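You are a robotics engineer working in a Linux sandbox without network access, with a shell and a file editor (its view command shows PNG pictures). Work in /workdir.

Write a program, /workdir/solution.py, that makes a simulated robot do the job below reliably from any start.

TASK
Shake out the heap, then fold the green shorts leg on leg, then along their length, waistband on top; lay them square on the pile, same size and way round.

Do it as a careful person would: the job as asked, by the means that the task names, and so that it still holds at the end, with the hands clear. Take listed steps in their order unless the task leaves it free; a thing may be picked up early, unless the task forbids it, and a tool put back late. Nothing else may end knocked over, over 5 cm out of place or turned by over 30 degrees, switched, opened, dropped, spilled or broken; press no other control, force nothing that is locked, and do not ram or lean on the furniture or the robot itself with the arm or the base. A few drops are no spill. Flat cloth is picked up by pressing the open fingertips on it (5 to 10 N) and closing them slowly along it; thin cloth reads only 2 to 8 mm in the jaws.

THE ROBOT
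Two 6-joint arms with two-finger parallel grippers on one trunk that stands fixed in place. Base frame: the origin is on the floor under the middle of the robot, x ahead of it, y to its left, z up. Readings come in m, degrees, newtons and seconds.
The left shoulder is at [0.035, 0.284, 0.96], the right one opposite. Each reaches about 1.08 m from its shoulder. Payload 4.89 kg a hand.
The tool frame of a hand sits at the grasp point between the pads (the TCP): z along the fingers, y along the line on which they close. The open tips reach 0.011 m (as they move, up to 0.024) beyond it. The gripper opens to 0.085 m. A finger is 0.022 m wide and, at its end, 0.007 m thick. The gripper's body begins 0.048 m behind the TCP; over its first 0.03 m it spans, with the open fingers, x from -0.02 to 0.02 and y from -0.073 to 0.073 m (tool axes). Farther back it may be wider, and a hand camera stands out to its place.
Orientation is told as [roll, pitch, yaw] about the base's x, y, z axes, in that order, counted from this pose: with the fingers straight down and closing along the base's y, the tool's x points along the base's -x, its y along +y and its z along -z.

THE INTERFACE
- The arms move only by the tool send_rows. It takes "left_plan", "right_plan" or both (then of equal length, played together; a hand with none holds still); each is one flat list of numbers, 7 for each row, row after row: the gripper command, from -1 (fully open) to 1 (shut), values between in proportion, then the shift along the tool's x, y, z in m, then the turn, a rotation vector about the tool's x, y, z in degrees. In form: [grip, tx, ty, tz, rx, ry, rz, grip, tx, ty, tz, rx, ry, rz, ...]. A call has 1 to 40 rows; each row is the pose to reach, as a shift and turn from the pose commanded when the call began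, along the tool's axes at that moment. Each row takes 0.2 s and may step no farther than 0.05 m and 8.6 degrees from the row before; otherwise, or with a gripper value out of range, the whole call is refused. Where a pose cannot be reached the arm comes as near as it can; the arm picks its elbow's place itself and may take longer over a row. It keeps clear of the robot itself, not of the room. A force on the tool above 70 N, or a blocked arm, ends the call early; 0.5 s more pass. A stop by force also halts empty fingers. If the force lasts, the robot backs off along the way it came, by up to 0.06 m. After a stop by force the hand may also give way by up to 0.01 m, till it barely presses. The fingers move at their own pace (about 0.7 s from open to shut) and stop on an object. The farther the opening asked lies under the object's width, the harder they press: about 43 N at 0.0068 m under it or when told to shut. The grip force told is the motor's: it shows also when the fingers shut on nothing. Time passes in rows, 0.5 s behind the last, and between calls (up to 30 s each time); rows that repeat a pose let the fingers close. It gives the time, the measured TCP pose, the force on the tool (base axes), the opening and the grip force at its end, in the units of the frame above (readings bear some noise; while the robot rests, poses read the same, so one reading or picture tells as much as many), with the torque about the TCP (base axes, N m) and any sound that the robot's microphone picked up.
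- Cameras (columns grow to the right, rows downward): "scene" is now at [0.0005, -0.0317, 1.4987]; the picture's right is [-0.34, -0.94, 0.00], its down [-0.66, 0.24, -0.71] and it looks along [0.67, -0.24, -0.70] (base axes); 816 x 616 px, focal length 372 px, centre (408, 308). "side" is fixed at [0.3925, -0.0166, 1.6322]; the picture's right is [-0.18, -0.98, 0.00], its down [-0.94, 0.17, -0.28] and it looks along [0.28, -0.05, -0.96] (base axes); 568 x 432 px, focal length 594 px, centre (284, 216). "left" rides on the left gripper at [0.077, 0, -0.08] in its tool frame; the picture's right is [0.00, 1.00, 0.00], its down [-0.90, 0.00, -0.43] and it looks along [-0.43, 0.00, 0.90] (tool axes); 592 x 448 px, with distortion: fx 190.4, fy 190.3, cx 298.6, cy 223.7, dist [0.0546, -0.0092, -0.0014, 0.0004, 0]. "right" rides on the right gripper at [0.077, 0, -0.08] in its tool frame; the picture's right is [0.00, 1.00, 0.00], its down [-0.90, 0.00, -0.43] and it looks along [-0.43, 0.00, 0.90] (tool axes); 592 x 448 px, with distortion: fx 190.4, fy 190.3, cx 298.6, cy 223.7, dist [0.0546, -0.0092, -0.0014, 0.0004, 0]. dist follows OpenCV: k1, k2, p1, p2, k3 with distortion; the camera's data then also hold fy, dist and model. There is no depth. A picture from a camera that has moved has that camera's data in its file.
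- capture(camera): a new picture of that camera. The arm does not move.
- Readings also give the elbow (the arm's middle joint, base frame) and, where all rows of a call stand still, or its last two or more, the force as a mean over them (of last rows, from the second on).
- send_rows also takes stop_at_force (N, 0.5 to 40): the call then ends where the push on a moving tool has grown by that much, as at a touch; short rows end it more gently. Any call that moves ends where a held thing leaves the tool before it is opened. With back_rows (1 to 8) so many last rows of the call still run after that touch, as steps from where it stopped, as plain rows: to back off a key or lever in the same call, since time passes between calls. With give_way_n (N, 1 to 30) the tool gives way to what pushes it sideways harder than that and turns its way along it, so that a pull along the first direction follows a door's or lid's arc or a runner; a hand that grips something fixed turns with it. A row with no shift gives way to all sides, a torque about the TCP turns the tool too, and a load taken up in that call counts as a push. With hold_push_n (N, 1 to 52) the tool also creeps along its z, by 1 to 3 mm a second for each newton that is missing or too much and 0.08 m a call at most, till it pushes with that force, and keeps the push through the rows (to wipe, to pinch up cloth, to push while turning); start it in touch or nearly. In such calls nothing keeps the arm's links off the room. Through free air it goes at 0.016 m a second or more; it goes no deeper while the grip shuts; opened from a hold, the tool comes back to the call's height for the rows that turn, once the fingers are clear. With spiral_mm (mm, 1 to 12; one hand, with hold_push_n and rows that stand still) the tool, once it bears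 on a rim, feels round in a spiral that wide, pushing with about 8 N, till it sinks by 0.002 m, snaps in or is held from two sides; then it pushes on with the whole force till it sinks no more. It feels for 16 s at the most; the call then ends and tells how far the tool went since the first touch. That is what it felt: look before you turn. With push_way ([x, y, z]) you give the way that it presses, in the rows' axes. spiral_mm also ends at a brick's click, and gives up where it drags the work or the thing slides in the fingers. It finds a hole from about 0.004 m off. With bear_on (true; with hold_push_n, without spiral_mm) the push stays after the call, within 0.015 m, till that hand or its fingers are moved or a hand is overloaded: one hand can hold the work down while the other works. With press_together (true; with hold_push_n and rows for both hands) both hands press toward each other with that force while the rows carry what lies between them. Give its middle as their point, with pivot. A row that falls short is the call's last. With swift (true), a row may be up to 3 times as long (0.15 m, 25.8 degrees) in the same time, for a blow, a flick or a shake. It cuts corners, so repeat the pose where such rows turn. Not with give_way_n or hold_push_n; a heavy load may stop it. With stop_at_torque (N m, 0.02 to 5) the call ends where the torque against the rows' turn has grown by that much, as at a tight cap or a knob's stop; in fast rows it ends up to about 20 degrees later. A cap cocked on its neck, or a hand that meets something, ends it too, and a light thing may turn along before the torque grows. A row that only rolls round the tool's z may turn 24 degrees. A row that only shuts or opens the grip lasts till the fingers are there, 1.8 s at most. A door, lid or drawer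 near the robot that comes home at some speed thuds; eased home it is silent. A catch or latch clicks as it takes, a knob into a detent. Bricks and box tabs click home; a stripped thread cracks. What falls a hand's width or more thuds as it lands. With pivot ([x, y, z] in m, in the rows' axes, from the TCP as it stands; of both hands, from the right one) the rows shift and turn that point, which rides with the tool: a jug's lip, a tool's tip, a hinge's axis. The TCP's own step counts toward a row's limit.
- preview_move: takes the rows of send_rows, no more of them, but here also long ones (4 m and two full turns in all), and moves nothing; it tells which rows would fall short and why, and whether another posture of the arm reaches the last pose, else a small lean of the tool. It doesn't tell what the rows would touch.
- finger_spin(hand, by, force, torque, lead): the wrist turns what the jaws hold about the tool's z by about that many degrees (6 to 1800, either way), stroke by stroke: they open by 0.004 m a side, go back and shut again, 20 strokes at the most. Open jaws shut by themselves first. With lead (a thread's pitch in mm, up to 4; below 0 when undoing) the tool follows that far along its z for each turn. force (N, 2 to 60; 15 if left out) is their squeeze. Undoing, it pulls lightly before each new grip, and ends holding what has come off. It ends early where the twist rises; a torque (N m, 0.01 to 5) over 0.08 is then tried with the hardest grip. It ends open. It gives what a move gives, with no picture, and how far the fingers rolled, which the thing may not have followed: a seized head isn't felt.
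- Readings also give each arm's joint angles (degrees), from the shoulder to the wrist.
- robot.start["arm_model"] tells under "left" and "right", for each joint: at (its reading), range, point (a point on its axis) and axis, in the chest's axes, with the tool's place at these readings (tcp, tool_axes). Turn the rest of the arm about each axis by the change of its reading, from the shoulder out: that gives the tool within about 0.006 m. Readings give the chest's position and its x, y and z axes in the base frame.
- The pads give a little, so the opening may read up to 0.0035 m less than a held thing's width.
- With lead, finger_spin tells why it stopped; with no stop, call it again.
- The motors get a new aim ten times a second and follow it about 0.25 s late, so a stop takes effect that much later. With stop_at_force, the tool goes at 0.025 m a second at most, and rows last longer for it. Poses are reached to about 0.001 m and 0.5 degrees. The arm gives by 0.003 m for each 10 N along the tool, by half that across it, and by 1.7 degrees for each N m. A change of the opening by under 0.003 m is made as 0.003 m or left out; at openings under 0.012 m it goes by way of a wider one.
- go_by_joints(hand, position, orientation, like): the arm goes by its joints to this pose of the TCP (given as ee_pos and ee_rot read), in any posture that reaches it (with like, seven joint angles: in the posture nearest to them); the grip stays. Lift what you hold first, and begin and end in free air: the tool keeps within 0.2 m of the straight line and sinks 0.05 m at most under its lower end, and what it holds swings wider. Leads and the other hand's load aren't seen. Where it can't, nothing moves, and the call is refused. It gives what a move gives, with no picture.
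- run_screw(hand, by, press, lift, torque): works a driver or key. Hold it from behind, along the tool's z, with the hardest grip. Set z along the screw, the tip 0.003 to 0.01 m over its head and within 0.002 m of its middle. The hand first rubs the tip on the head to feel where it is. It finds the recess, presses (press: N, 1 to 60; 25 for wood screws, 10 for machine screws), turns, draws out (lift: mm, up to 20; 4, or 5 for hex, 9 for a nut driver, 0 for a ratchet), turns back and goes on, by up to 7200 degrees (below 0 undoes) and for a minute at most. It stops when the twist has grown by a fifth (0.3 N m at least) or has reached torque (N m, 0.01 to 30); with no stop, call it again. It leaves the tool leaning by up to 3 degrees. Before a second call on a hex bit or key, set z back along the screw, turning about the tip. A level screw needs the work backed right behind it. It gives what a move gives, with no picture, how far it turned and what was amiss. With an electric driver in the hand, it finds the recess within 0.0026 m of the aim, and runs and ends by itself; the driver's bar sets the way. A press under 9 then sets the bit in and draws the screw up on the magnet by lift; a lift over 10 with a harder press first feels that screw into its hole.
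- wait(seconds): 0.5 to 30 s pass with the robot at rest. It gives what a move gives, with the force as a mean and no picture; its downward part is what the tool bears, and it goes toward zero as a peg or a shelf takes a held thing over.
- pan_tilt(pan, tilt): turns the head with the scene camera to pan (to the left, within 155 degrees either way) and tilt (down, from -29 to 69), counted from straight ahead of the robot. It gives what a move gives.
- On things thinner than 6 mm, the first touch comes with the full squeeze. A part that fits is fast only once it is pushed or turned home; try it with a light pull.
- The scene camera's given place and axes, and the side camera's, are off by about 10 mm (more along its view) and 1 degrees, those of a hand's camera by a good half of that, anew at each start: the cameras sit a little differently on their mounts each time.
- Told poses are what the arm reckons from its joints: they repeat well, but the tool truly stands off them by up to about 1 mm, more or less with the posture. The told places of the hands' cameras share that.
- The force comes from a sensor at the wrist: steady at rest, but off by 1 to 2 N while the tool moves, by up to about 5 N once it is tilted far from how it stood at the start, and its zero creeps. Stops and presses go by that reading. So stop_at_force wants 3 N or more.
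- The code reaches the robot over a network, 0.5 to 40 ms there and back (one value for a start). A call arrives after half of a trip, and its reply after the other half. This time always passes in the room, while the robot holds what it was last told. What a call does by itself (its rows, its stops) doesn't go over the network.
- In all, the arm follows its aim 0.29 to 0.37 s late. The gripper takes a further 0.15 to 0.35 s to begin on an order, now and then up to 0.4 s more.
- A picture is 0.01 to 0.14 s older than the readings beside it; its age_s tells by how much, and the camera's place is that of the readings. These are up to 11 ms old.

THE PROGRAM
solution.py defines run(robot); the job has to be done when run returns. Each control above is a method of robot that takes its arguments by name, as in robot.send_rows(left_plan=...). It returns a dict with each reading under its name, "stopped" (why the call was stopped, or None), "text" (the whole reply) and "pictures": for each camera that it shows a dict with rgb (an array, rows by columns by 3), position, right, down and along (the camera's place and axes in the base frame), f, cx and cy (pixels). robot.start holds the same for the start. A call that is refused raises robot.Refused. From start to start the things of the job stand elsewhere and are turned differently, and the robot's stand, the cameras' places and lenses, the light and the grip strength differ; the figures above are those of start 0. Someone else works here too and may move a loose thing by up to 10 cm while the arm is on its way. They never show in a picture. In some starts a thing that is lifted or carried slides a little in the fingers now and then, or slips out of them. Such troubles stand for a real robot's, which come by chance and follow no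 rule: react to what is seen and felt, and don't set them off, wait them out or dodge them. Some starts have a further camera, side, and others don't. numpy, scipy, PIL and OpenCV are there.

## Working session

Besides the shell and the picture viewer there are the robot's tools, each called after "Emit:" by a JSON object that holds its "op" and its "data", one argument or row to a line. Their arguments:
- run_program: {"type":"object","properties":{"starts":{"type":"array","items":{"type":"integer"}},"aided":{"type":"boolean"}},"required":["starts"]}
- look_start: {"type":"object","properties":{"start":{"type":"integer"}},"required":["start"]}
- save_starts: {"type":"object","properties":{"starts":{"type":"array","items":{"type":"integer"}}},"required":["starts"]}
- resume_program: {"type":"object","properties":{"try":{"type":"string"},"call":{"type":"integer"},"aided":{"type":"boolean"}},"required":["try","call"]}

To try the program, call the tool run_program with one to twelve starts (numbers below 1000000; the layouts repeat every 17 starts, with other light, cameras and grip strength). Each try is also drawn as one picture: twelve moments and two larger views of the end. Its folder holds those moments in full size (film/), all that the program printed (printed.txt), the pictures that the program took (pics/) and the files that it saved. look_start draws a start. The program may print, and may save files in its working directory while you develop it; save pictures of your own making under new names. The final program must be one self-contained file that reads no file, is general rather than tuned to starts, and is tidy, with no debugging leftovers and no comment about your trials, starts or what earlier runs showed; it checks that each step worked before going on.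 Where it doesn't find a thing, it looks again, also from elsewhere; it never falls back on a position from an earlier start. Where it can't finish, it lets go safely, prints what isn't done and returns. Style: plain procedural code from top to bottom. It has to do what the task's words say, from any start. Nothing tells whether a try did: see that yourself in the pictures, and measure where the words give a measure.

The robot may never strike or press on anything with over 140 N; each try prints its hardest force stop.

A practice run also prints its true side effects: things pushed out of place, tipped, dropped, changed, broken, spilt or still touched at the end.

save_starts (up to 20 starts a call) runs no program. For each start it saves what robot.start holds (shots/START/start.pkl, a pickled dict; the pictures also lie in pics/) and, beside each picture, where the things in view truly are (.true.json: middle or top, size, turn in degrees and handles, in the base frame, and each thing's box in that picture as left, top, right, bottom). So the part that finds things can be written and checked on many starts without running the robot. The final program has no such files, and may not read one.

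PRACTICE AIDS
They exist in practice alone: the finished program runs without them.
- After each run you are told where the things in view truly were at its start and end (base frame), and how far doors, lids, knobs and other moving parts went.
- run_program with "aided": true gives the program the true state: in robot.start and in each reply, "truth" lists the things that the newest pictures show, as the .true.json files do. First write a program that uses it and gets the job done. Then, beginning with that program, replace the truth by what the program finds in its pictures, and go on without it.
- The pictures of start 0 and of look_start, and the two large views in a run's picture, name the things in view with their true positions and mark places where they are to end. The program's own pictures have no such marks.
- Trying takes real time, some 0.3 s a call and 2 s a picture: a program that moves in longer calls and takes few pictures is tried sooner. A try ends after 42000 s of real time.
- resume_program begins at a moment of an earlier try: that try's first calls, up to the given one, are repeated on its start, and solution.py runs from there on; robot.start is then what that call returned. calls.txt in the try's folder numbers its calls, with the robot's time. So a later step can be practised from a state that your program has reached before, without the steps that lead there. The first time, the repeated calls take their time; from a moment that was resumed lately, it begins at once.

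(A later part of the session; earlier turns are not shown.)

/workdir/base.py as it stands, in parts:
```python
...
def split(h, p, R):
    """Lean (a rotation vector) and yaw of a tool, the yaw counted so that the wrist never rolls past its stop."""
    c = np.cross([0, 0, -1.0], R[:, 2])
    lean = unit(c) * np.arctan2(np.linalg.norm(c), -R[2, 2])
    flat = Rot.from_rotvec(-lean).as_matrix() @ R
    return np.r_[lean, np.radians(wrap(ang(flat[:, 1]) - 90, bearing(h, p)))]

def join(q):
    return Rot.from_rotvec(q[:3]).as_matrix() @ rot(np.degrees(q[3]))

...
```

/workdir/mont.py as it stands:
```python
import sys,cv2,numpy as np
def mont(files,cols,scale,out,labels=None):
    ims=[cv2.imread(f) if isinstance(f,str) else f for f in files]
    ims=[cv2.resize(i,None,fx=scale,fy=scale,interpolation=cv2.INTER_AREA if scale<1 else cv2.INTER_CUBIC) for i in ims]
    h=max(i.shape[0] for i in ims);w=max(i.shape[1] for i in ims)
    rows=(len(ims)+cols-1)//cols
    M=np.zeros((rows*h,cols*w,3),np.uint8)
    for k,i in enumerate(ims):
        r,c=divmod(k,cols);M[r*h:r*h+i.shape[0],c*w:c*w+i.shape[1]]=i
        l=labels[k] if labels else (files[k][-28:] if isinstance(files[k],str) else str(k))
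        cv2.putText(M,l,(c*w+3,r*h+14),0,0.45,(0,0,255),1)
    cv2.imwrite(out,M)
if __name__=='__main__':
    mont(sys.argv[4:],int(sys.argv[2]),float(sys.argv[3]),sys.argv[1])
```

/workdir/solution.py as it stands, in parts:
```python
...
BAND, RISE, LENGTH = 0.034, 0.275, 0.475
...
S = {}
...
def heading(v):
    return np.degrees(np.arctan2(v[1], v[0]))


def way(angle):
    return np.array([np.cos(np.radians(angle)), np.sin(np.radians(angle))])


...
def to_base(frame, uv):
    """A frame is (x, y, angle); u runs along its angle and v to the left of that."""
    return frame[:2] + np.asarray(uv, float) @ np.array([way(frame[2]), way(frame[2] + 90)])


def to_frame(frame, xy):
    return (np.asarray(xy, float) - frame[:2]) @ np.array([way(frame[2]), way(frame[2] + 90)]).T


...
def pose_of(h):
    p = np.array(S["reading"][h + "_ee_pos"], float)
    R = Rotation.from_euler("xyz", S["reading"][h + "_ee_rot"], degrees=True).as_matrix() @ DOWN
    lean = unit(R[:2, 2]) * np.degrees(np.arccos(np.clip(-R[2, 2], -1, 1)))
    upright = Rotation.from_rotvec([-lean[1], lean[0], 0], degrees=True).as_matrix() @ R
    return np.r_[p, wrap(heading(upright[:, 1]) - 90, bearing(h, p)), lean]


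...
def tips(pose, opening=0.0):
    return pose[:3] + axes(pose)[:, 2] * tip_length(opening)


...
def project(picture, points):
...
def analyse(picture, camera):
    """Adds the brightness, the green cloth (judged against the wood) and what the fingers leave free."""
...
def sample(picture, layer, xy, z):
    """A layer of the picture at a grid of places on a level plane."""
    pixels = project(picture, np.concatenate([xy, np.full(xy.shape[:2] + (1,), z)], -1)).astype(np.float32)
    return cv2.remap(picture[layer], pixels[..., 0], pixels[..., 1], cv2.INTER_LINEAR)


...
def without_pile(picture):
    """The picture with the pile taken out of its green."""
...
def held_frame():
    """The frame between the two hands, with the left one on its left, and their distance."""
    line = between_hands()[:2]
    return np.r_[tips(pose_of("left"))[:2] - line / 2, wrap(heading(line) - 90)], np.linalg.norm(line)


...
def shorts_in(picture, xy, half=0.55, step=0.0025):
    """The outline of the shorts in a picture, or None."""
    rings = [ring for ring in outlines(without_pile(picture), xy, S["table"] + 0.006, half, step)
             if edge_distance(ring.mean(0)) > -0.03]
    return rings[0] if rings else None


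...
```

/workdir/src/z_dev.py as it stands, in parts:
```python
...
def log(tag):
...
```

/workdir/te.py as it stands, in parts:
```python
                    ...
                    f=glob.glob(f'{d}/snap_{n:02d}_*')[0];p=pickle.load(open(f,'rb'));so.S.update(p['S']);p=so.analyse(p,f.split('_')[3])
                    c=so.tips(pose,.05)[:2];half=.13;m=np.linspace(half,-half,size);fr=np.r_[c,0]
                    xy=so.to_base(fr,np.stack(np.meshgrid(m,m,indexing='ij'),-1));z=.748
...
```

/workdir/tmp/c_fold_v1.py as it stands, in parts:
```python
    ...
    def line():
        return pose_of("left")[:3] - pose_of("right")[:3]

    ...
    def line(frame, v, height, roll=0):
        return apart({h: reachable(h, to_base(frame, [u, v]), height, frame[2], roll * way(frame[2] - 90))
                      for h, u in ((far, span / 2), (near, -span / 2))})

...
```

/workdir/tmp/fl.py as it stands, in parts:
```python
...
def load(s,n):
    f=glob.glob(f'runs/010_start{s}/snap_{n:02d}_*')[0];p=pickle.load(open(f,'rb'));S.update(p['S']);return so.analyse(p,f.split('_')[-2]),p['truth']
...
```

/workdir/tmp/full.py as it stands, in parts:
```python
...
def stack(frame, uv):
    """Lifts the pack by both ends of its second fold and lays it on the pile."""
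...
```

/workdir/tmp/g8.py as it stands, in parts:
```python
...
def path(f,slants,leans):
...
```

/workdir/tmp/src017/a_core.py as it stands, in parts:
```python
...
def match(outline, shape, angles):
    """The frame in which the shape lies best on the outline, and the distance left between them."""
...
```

View /workdir/tmp/a.png

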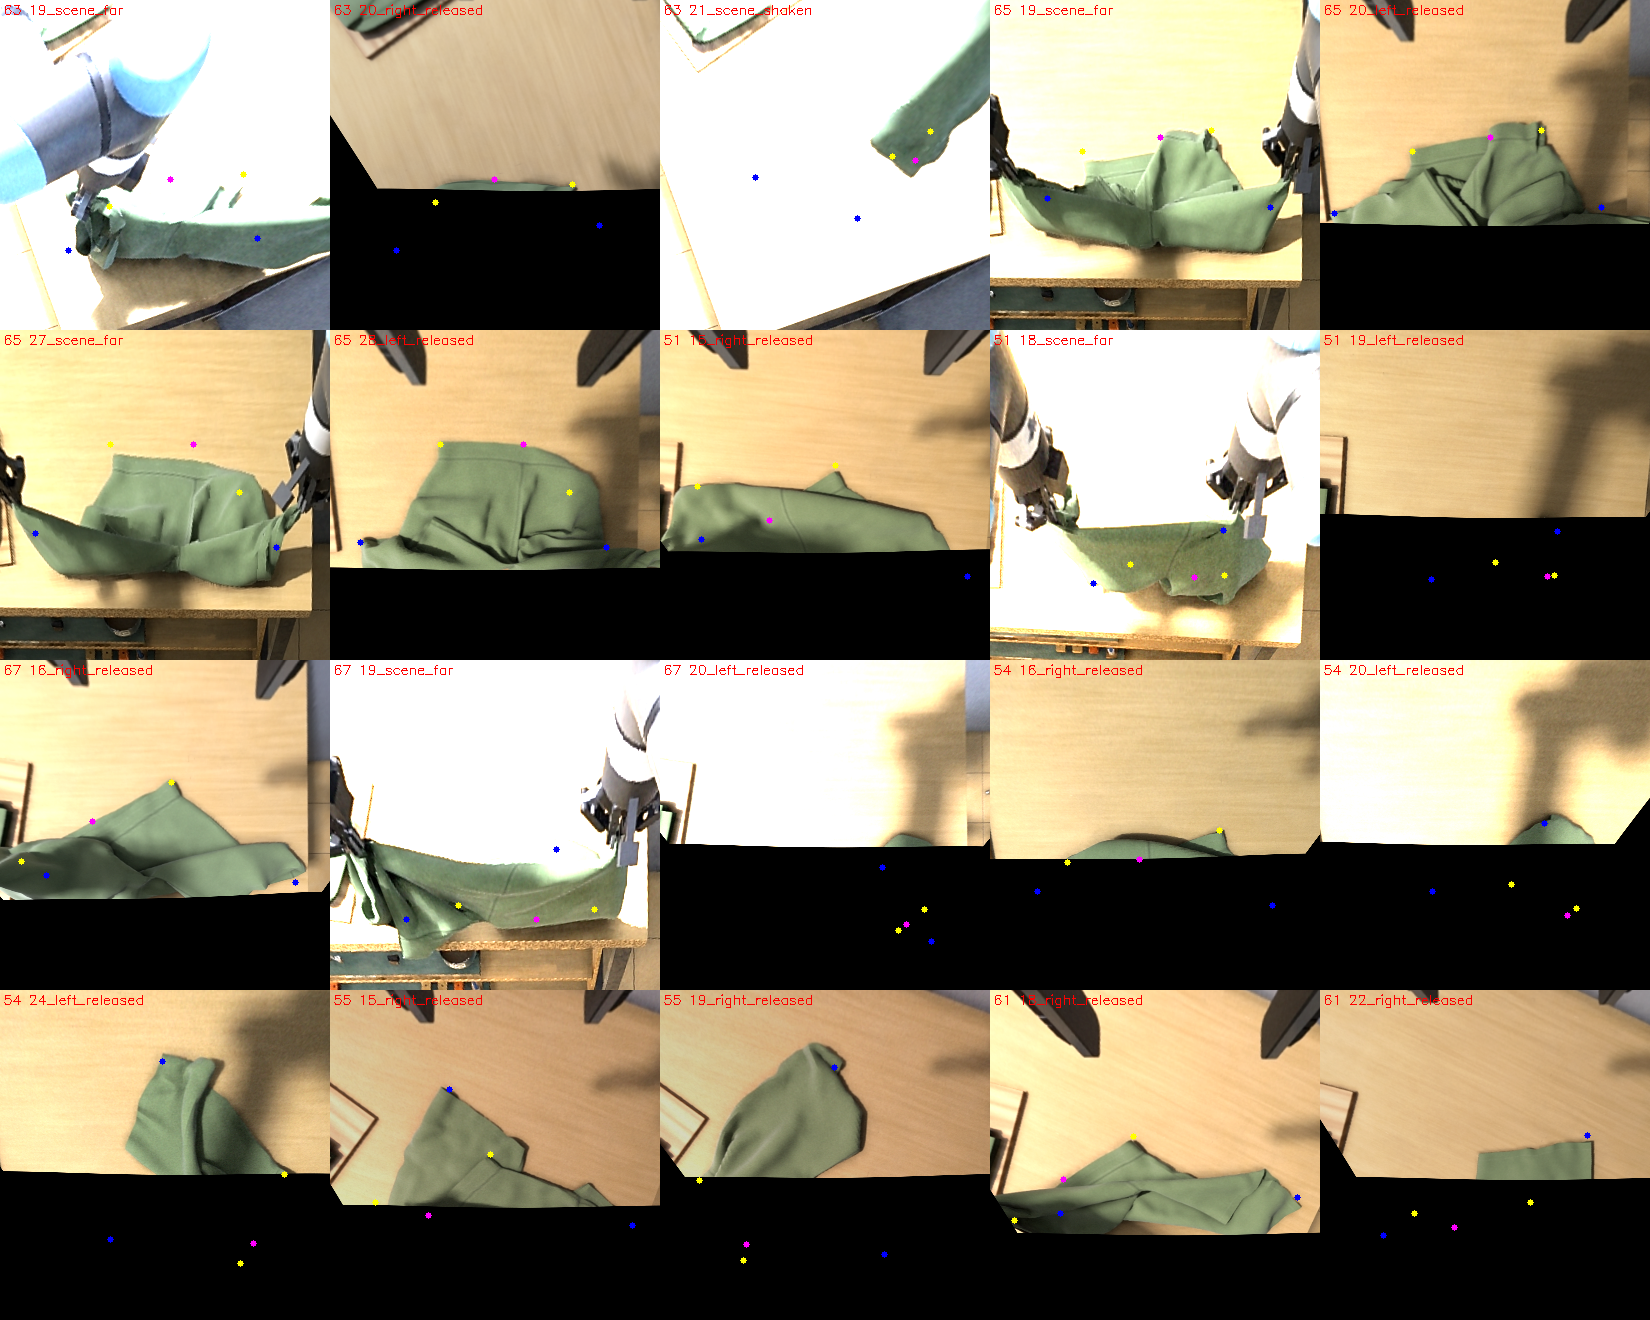

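```bash
cd /workdir; cat > hs.py <<'E'
import sys,re,glob,pickle,cv2,numpy as np
sys.path.insert(0,'/workdir')
import solution as so
from mont import mont
ims=[];lab=[]
for run in sys.argv[1].split(','):
  for f in sorted(glob.glob(f'runs/{run}_start*/snap_*_scene_spread.pkl')):
    d=f.split('/snap')[0];n=int(f.split('snap_')[1][:2])-1
    p=pickle.load(open(glob.glob(f'{d}/snap_{n:02d}_*')[0],'rb'));so.S.update(p['S']);so.S['reading']=p['reading'];p=so.without_pile(so.analyse(p,'scene'))
    fr,span=so.held_frame();top=so.tips(so.pose_of('left'))[2]
    v,drop=np.meshgrid(np.arange(.34,-.34,-.003),np.arange(-.03,.6,.003))
    pl=np.concatenate([so.to_base(fr,np.stack([0*v,v],-1)),top-drop[...,None]],-1);px=so.project(p,pl).astype(np.float32)
    im=cv2.remap(p['rgb'],px[...,0],px[...,1],1)[...,::-1].astype(np.float32);g=cv2.remap(p['green'],px[...,0],px[...,1],1)>.5
    im=np.clip(im*90/np.median(im[g]),0,255).astype(np.uint8).copy();im[~g]=im[~g]//3+165
    c=np.array(p['truth']['own_corners']);held=''
    for h in so.HANDS:
        e=np.linalg.norm(c-p['reading'][h+'_ee_pos'],axis=1);held+='HHWW'[e.argmin()]
    for i,q in enumerate(c): cv2.circle(im,(int((.34-so.to_frame(fr,q[:2])[1])/.003),int((top-q[2]+.03)/.003)),4,[(255,0,0),(0,200,255)][i//2],-1)
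    for k in (.3,.4,.5): cv2.line(im,(0,int((k+.03)/.003)),(10,int((k+.03)/.003)),(0,0,0))
    ims.append(im);lab.append('%s#%d %s %.2f a%.3f'%(d.split('start')[1],n,held,span,g.sum()*9e-6))
mont(ims,8,1,'tmp/a.png',lab);print(len(ims))
E
python hs.py 016,017
```

```text
42
```

View /workdir/tmp/a.png

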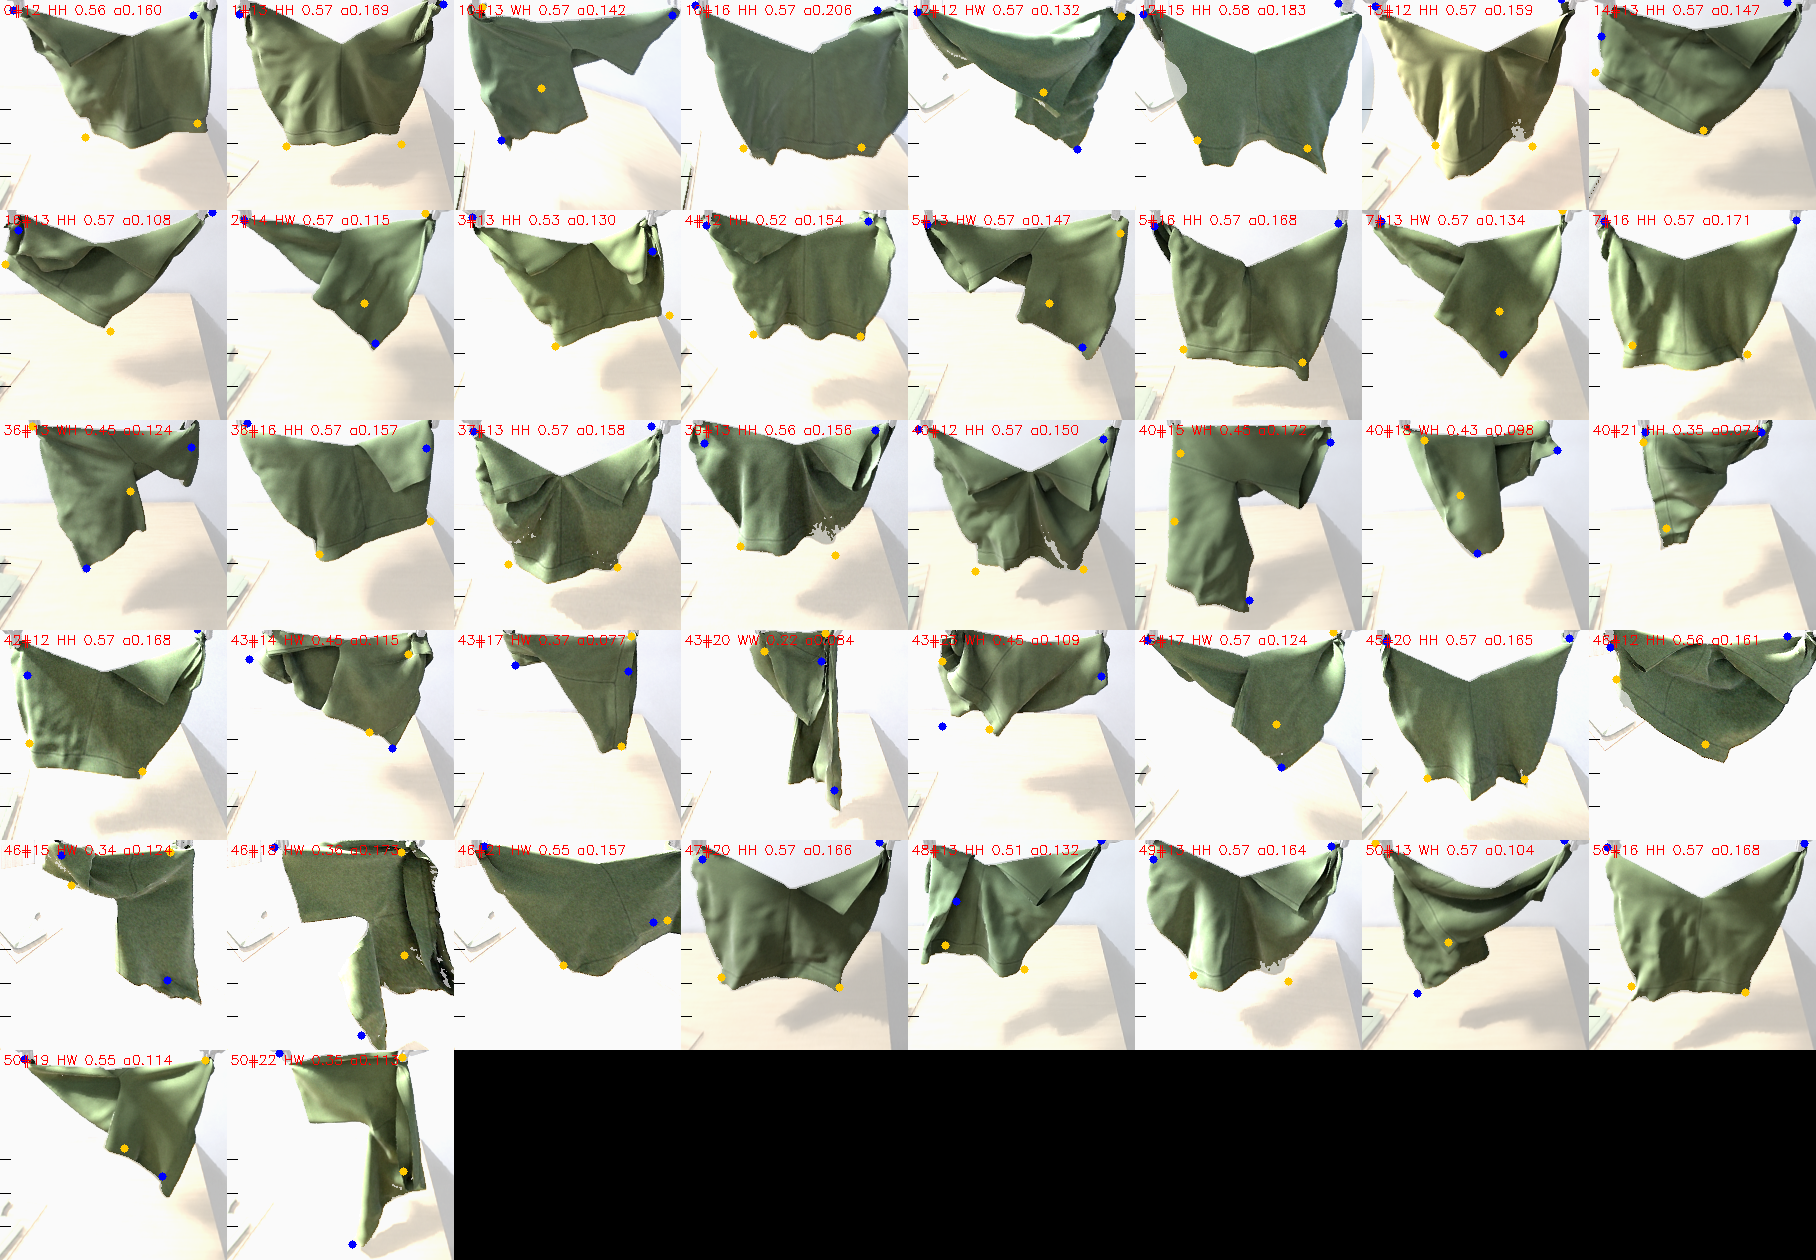

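```bash
cd /workdir; python - <<'E'
import glob,pickle,numpy as np,cv2,solution as so
from mont import mont
ims=[];lab=[]
for run,s,n in (('018',51,11),('018',54,12),('018',67,12),('018',57,11),('017',42,11),('018',60,13)):
    for k in (n-1,n):
        f=glob.glob(f'runs/{run}_start{s}/snap_{k:02d}_*')[0];p=pickle.load(open(f,'rb'));r=p['reading']
        print(s,k,np.round(r['right_ee_pos'],2),np.round(p['truth']['own_corners'],2).tolist())
        im=p['rgb'][...,::-1]
        if 'scene' in f: c=so.project(p,np.array(p['truth']['centre']));h=170
        else: c=so.project(p,np.array(min(p['truth']['own_corners'][:2],key=lambda q:q[2])));h=110
        ims.append(cv2.resize(cv2.getRectSubPix(np.ascontiguousarray(im),(2*h,2*h),(float(c[0]),float(c[1]))),(400,400),interpolation=cv2.INTER_CUBIC));lab.append(f'{s} {k}')
mont(ims,4,1,'tmp/a.png',lab)
E
```

```text
51 10 [0.63 0.16 1.52] [[0.65, 0.17, 0.83], [0.63, 0.2, 1.52], [0.57, 0.25, 1.06], [0.72, 0.09, 0.86]]
51 11 [ 0.64 -0.2   1.16] [[0.67, 0.17, 0.74], [0.64, -0.16, 1.15], [0.57, -0.1, 0.75], [0.74, 0.05, 0.74]]
54 11 [0.69 0.09 1.52] [[0.74, 0.1, 0.94], [0.71, 0.1, 1.43], [0.63, -0.0, 1.23], [0.84, 0.12, 1.02]]
54 12 [ 0.7  -0.27  1.02] [[0.75, 0.08, 0.74], [0.71, -0.26, 0.91], [0.63, -0.23, 0.75], [0.84, 0.02, 0.74]]
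67 11 [0.66 0.12 1.52] [[0.73, 0.16, 0.84], [0.64, 0.14, 1.5], [0.57, 0.19, 1.06], [0.68, 0.12, 0.86]]
67 12 [ 0.88 -0.16  1.17] [[0.77, 0.15, 0.74], [0.86, -0.16, 1.16], [0.8, -0.1, 0.76], [0.72, 0.12, 0.74]]
57 10 [0.63 0.15 1.52] [[0.72, 0.2, 0.83], [0.62, 0.18, 1.5], [0.56, 0.26, 1.06], [0.68, 0.1, 0.86]]
57 11 [ 0.66 -0.19  1.12] [[0.74, 0.19, 0.74], [0.65, -0.17, 1.1], [0.61, -0.06, 0.76], [0.69, 0.11, 0.74]]
42 10 [0.68 0.09 1.52] [[0.74, 0.11, 0.82], [0.66, 0.12, 1.53], [0.66, 0.2, 1.07], [0.74, 0.04, 0.87]]
42 11 [ 0.69 -0.27  1.14] [[0.75, 0.09, 0.74], [0.68, -0.24, 1.16], [0.62, -0.15, 0.76], [0.74, 0.02, 0.74]]
60 12 [ 0.68 -0.23  1.1 ] [[0.64, 0.03, 0.74], [0.71, -0.21, 1.0], [0.66, -0.13, 0.83], [0.72, -0.01, 0.76]]
60 13 [ 0.68 -0.23  1.02] [[0.64, 0.03, 0.74], [0.71, -0.21, 0.92], [0.63, -0.14, 0.78], [0.72, -0.01, 0.76]]
```

View /workdir/tmp/a.png

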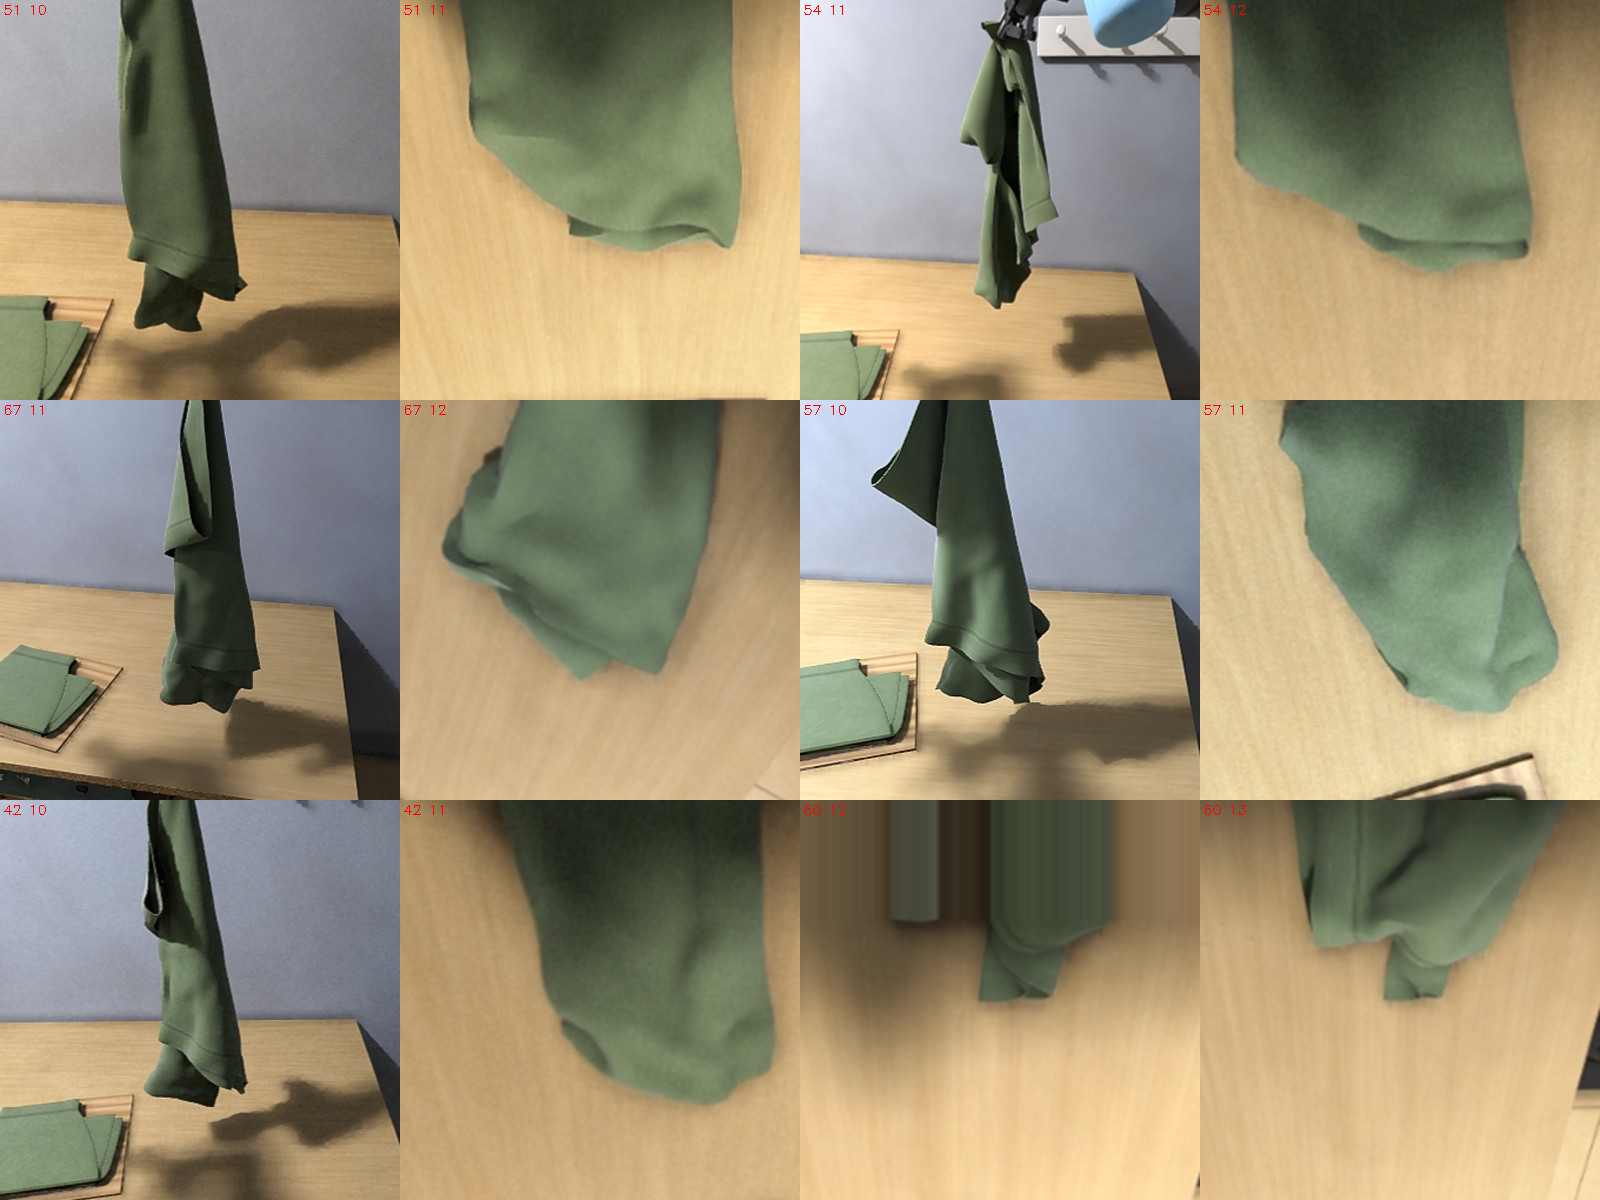

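```bash
cd /workdir; sed -i 's/half=.13;/half=float(__import__("os").environ.get("HALF",.13));/' te.py; HALF=.27 python te.py 4 450 0 018:51,54,60,61,67,52,63,55; grep -A1 -E "^\[shaken" runs/018_start5[1-8]/log.txt | grep -v "^--" | awk '(NR-1)%2==0{print substr($0,1,110)}' | head -0; python - <<'E'
import re,glob,numpy as np
for d in sorted(glob.glob('/workdir/runs/01[678]_start*')):
    L=open(d+'/log.txt').read().split('\n');out=[]
    for i,l in enumerate(L):
        if l.startswith('[hang') and len(out)<2:
            P=[np.array(eval(q)) for q in re.findall(r'\| . (\[.*?\])',l)];p=max(P,key=lambda q:q[2])
            m=re.match(r'\s+H (\[\[.*?\]\]) W (\[\[.*?\]\])',L[i+1]);c=np.array(eval(m[1])+eval(m[2]))
            out.append(l[6:11]+' '+' '.join('%.2f'%x for x in p[2]-c[:,2]))
    print(d[14:],' | '.join(out))
E
```

```text
016_start0 0.675 0.10 0.59 0.53 0.30 | 0.625 0.63 0.07 0.35 0.57
016_start1 0.565 0.13 0.59 0.51 0.28 | 0.630 0.63 0.02 0.41 0.61
016_start10 0.300 0.12 0.28 0.23 0.23 | 0.615 0.41 0.63 0.33 -0.01
016_start12 0.630 0.10 0.58 0.52 0.27 | 0.625 0.67 0.04 0.41 0.62
016_start13 0.610 0.10 0.58 0.51 0.27 | 0.680 0.67 -0.02 0.45 0.64
016_start14 0.605 0.11 0.57 0.50 0.27 | 0.660 0.69 -0.01 0.46 0.66
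016_start16 0.575 0.11 0.58 0.51 0.27 | 0.670 0.69 0.01 0.44 0.65
016_start2 0.670 0.10 0.57 0.51 0.28 | 0.585 0.63 0.43 0.00 0.35
016_start3 0.680 0.11 0.59 0.53 0.29 | 0.560 0.57 0.11 0.29 0.52
016_start4 0.500 0.06 0.51 0.44 0.21 | 0.590 0.61 0.06 0.38 0.57
016_start5 0.675 0.13 0.58 0.53 0.28 | 0.550 0.58 0.32 0.05 0.31
016_start7 0.590 0.08 0.54 0.47 0.21 | 0.605 0.66 0.47 -0.01 0.34
017_start36 0.665 0.12 0.58 0.52 0.29 | 0.565 0.58 0.07 0.30 0.52
017_start37 0.345 0.11 0.29 0.23 0.25 | 0.680 0.70 0.01 0.43 0.65
017_start39 0.585 0.11 0.59 0.52 0.28 | 0.595 0.66 0.02 0.43 0.62
017_start40 0.575 0.12 0.58 0.51 0.27 | 0.675 0.67 0.04 0.44 0.64
017_start42 0.620 0.12 0.58 0.51 0.28 | 0.655 0.69 -0.01 0.45 0.65
017_start43 0.655 0.12 0.58 0.51 0.28 | 0.505 0.59 0.35 0.06 0.34
017_start45 0.545 0.07 0.55 0.47 0.20 | 0.595 0.10 0.58 0.55 0.31
017_start46 0.320 0.11 0.30 0.26 0.27 | 0.660 0.68 0.00 0.43 0.64
017_start47 0.645 0.12 0.56 0.50 0.27 | 0.675 0.61 0.07 0.31 0.55
017_start48 0.580 0.12 0.58 0.51 0.27 | 0.650 0.53 0.00 0.45 0.66
017_start49 0.570 0.11 0.59 0.52 0.27 | 0.650 0.68 -0.01 0.44 0.65
017_start50 0.575 0.12 0.57 0.50 0.27 | 0.650 0.52 -0.01 0.47 0.64
018_start51 0.330 0.11 0.31 0.25 0.27 | 0.670 0.69 -0.00 0.45 0.65
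018_start52 0.630 0.12 0.60 0.53 0.29 | 0.595 0.57 0.34 0.06 0.35
018_start53 0.620 0.13 0.60 0.54 0.30 | 0.570 0.60 0.28 0.03 0.37
018_start54 0.635 0.11 0.59 0.53 0.29 | 0.530 0.58 0.09 0.29 0.50
018_start55 0.550 0.08 0.53 0.46 0.22 | 0.660 0.64 0.05 0.39 0.58
018_start57 0.580 0.10 0.57 0.50 0.26 | 0.630 0.69 0.01 0.45 0.66
018_start58 0.580 0.08 0.53 0.46 0.20 | 0.610 0.62 0.06 0.36 0.56
018_start60 0.680 0.12 0.59 0.53 0.29 | 0.605 0.57 0.07 0.29 0.51
018_start61 0.645 0.13 0.56 0.51 0.27 | 0.570 0.63 0.02 0.06 0.41
018_start63 0.680 0.11 0.57 0.51 0.28 | 0.590 0.65 0.44 0.01 0.33
018_start65 0.360 0.11 0.32 0.26 0.27 | 0.575 0.40 0.61 0.31 -0.00
018_start67 0.620 0.13 0.58 0.52 0.27 | 0.680 0.68 0.01 0.46 0.66
```

View /workdir/tmp/a.png

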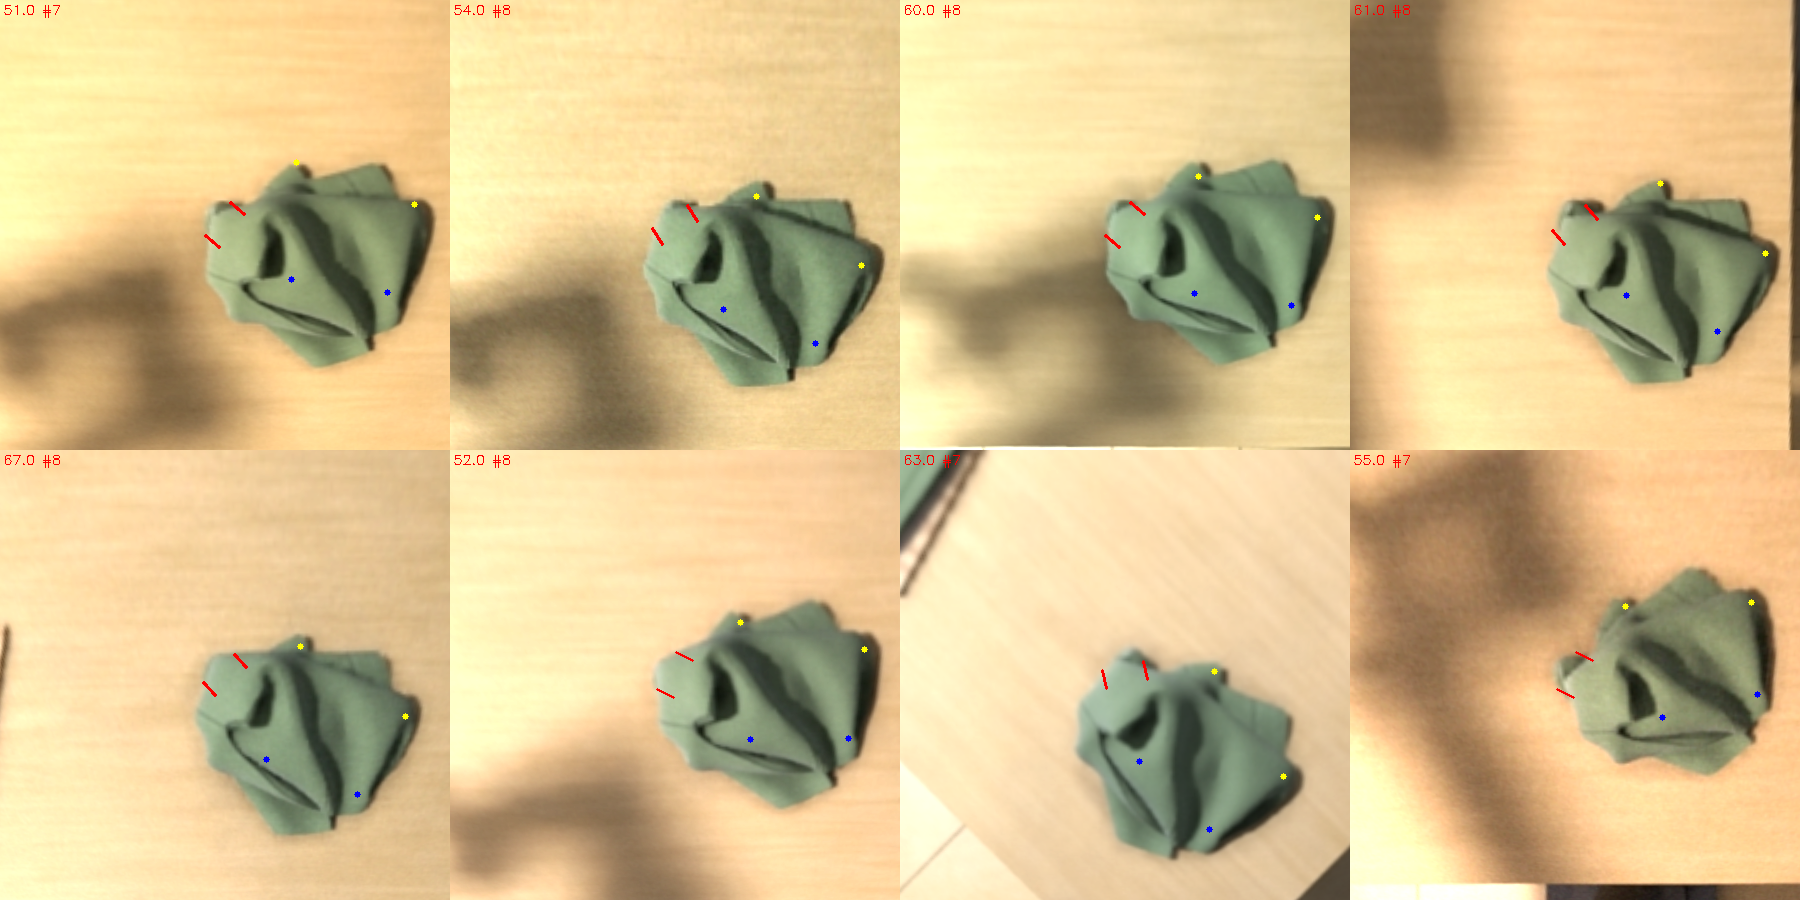

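```bash
cd /workdir; cat > hp.py <<'E'
import sys,re,glob,pickle,cv2,numpy as np
sys.path.insert(0,'/workdir')
import solution as so
from solution import *
from mont import mont
ims=[];lab=[]
def seam_along(picture, ring, half):
    inward = way(heading((np.roll(ring, -half, 0) - np.roll(ring, half, 0)).T) + 90).T
    depths = BAND + np.arange(-0.018, 0.0221, 0.002)
    light = sample(picture, "light", ring[:, None] + inward[:, None] * depths[:, None], S["table"] + 0.005)
    light = sum(np.roll(light, k, 0) for k in range(-2, 3)) / 5
    dip = (np.minimum(light[:, :-6], light[:, 6:]) - light[:, 3:-3]).max(1)
    return dip, np.ptp(light,axis=1)
for d in sorted(glob.glob('runs/01[78]_start*'))[::int(sys.argv[1])]:
    for l in open(d+'/log.txt'):
        if l.startswith('    snap') and 'scene' not in l: n=int(l.split()[1])
        if l.startswith('[see heap'): break
    f=glob.glob(f'{d}/snap_{n:02d}_*')[0];p=pickle.load(open(f,'rb'));so.S.update(p['S']);p=so.analyse(p,f.split('_')[3])
    ring=shorts_in(p,np.array(p['truth']['centre'][:2]));c=ring.mean(0);half=.16;size=440;m=np.linspace(half,-half,size)
    xy=so.to_base(np.r_[c,0],np.stack(np.meshgrid(m,m,indexing='ij'),-1));z=.748
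    im=so.sample(p,'rgb',xy,z)[...,::-1].astype(np.float32);g=so.sample(p,'green',xy,z)>.5
    im=np.clip(im*120/np.median(im[g]),0,255).astype(np.uint8).copy()
    px=lambda q:tuple(((half-(np.array(q[:2])-c))/(2*half)*(size-1))[::-1].round().astype(int).tolist())
    dip,rng=seam_along(p,ring,3)
    for q,a,b in zip(ring,dip,rng):
        if a>.015: cv2.circle(im,px(q),2,(0,0,255) if b<.2 else (255,0,0),-1)
    for i,q in enumerate(p['truth']['own_corners']+[p['truth']['neck']]): cv2.circle(im,px(q),3,[(255,0,0),(0,255,255),(255,0,255)][i//2],-1)
    ims.append(im);lab.append(d[5:])
mont(ims,4,1,'tmp/a.png',lab)
E
python hp.py 2
```

```text
(no output)
```

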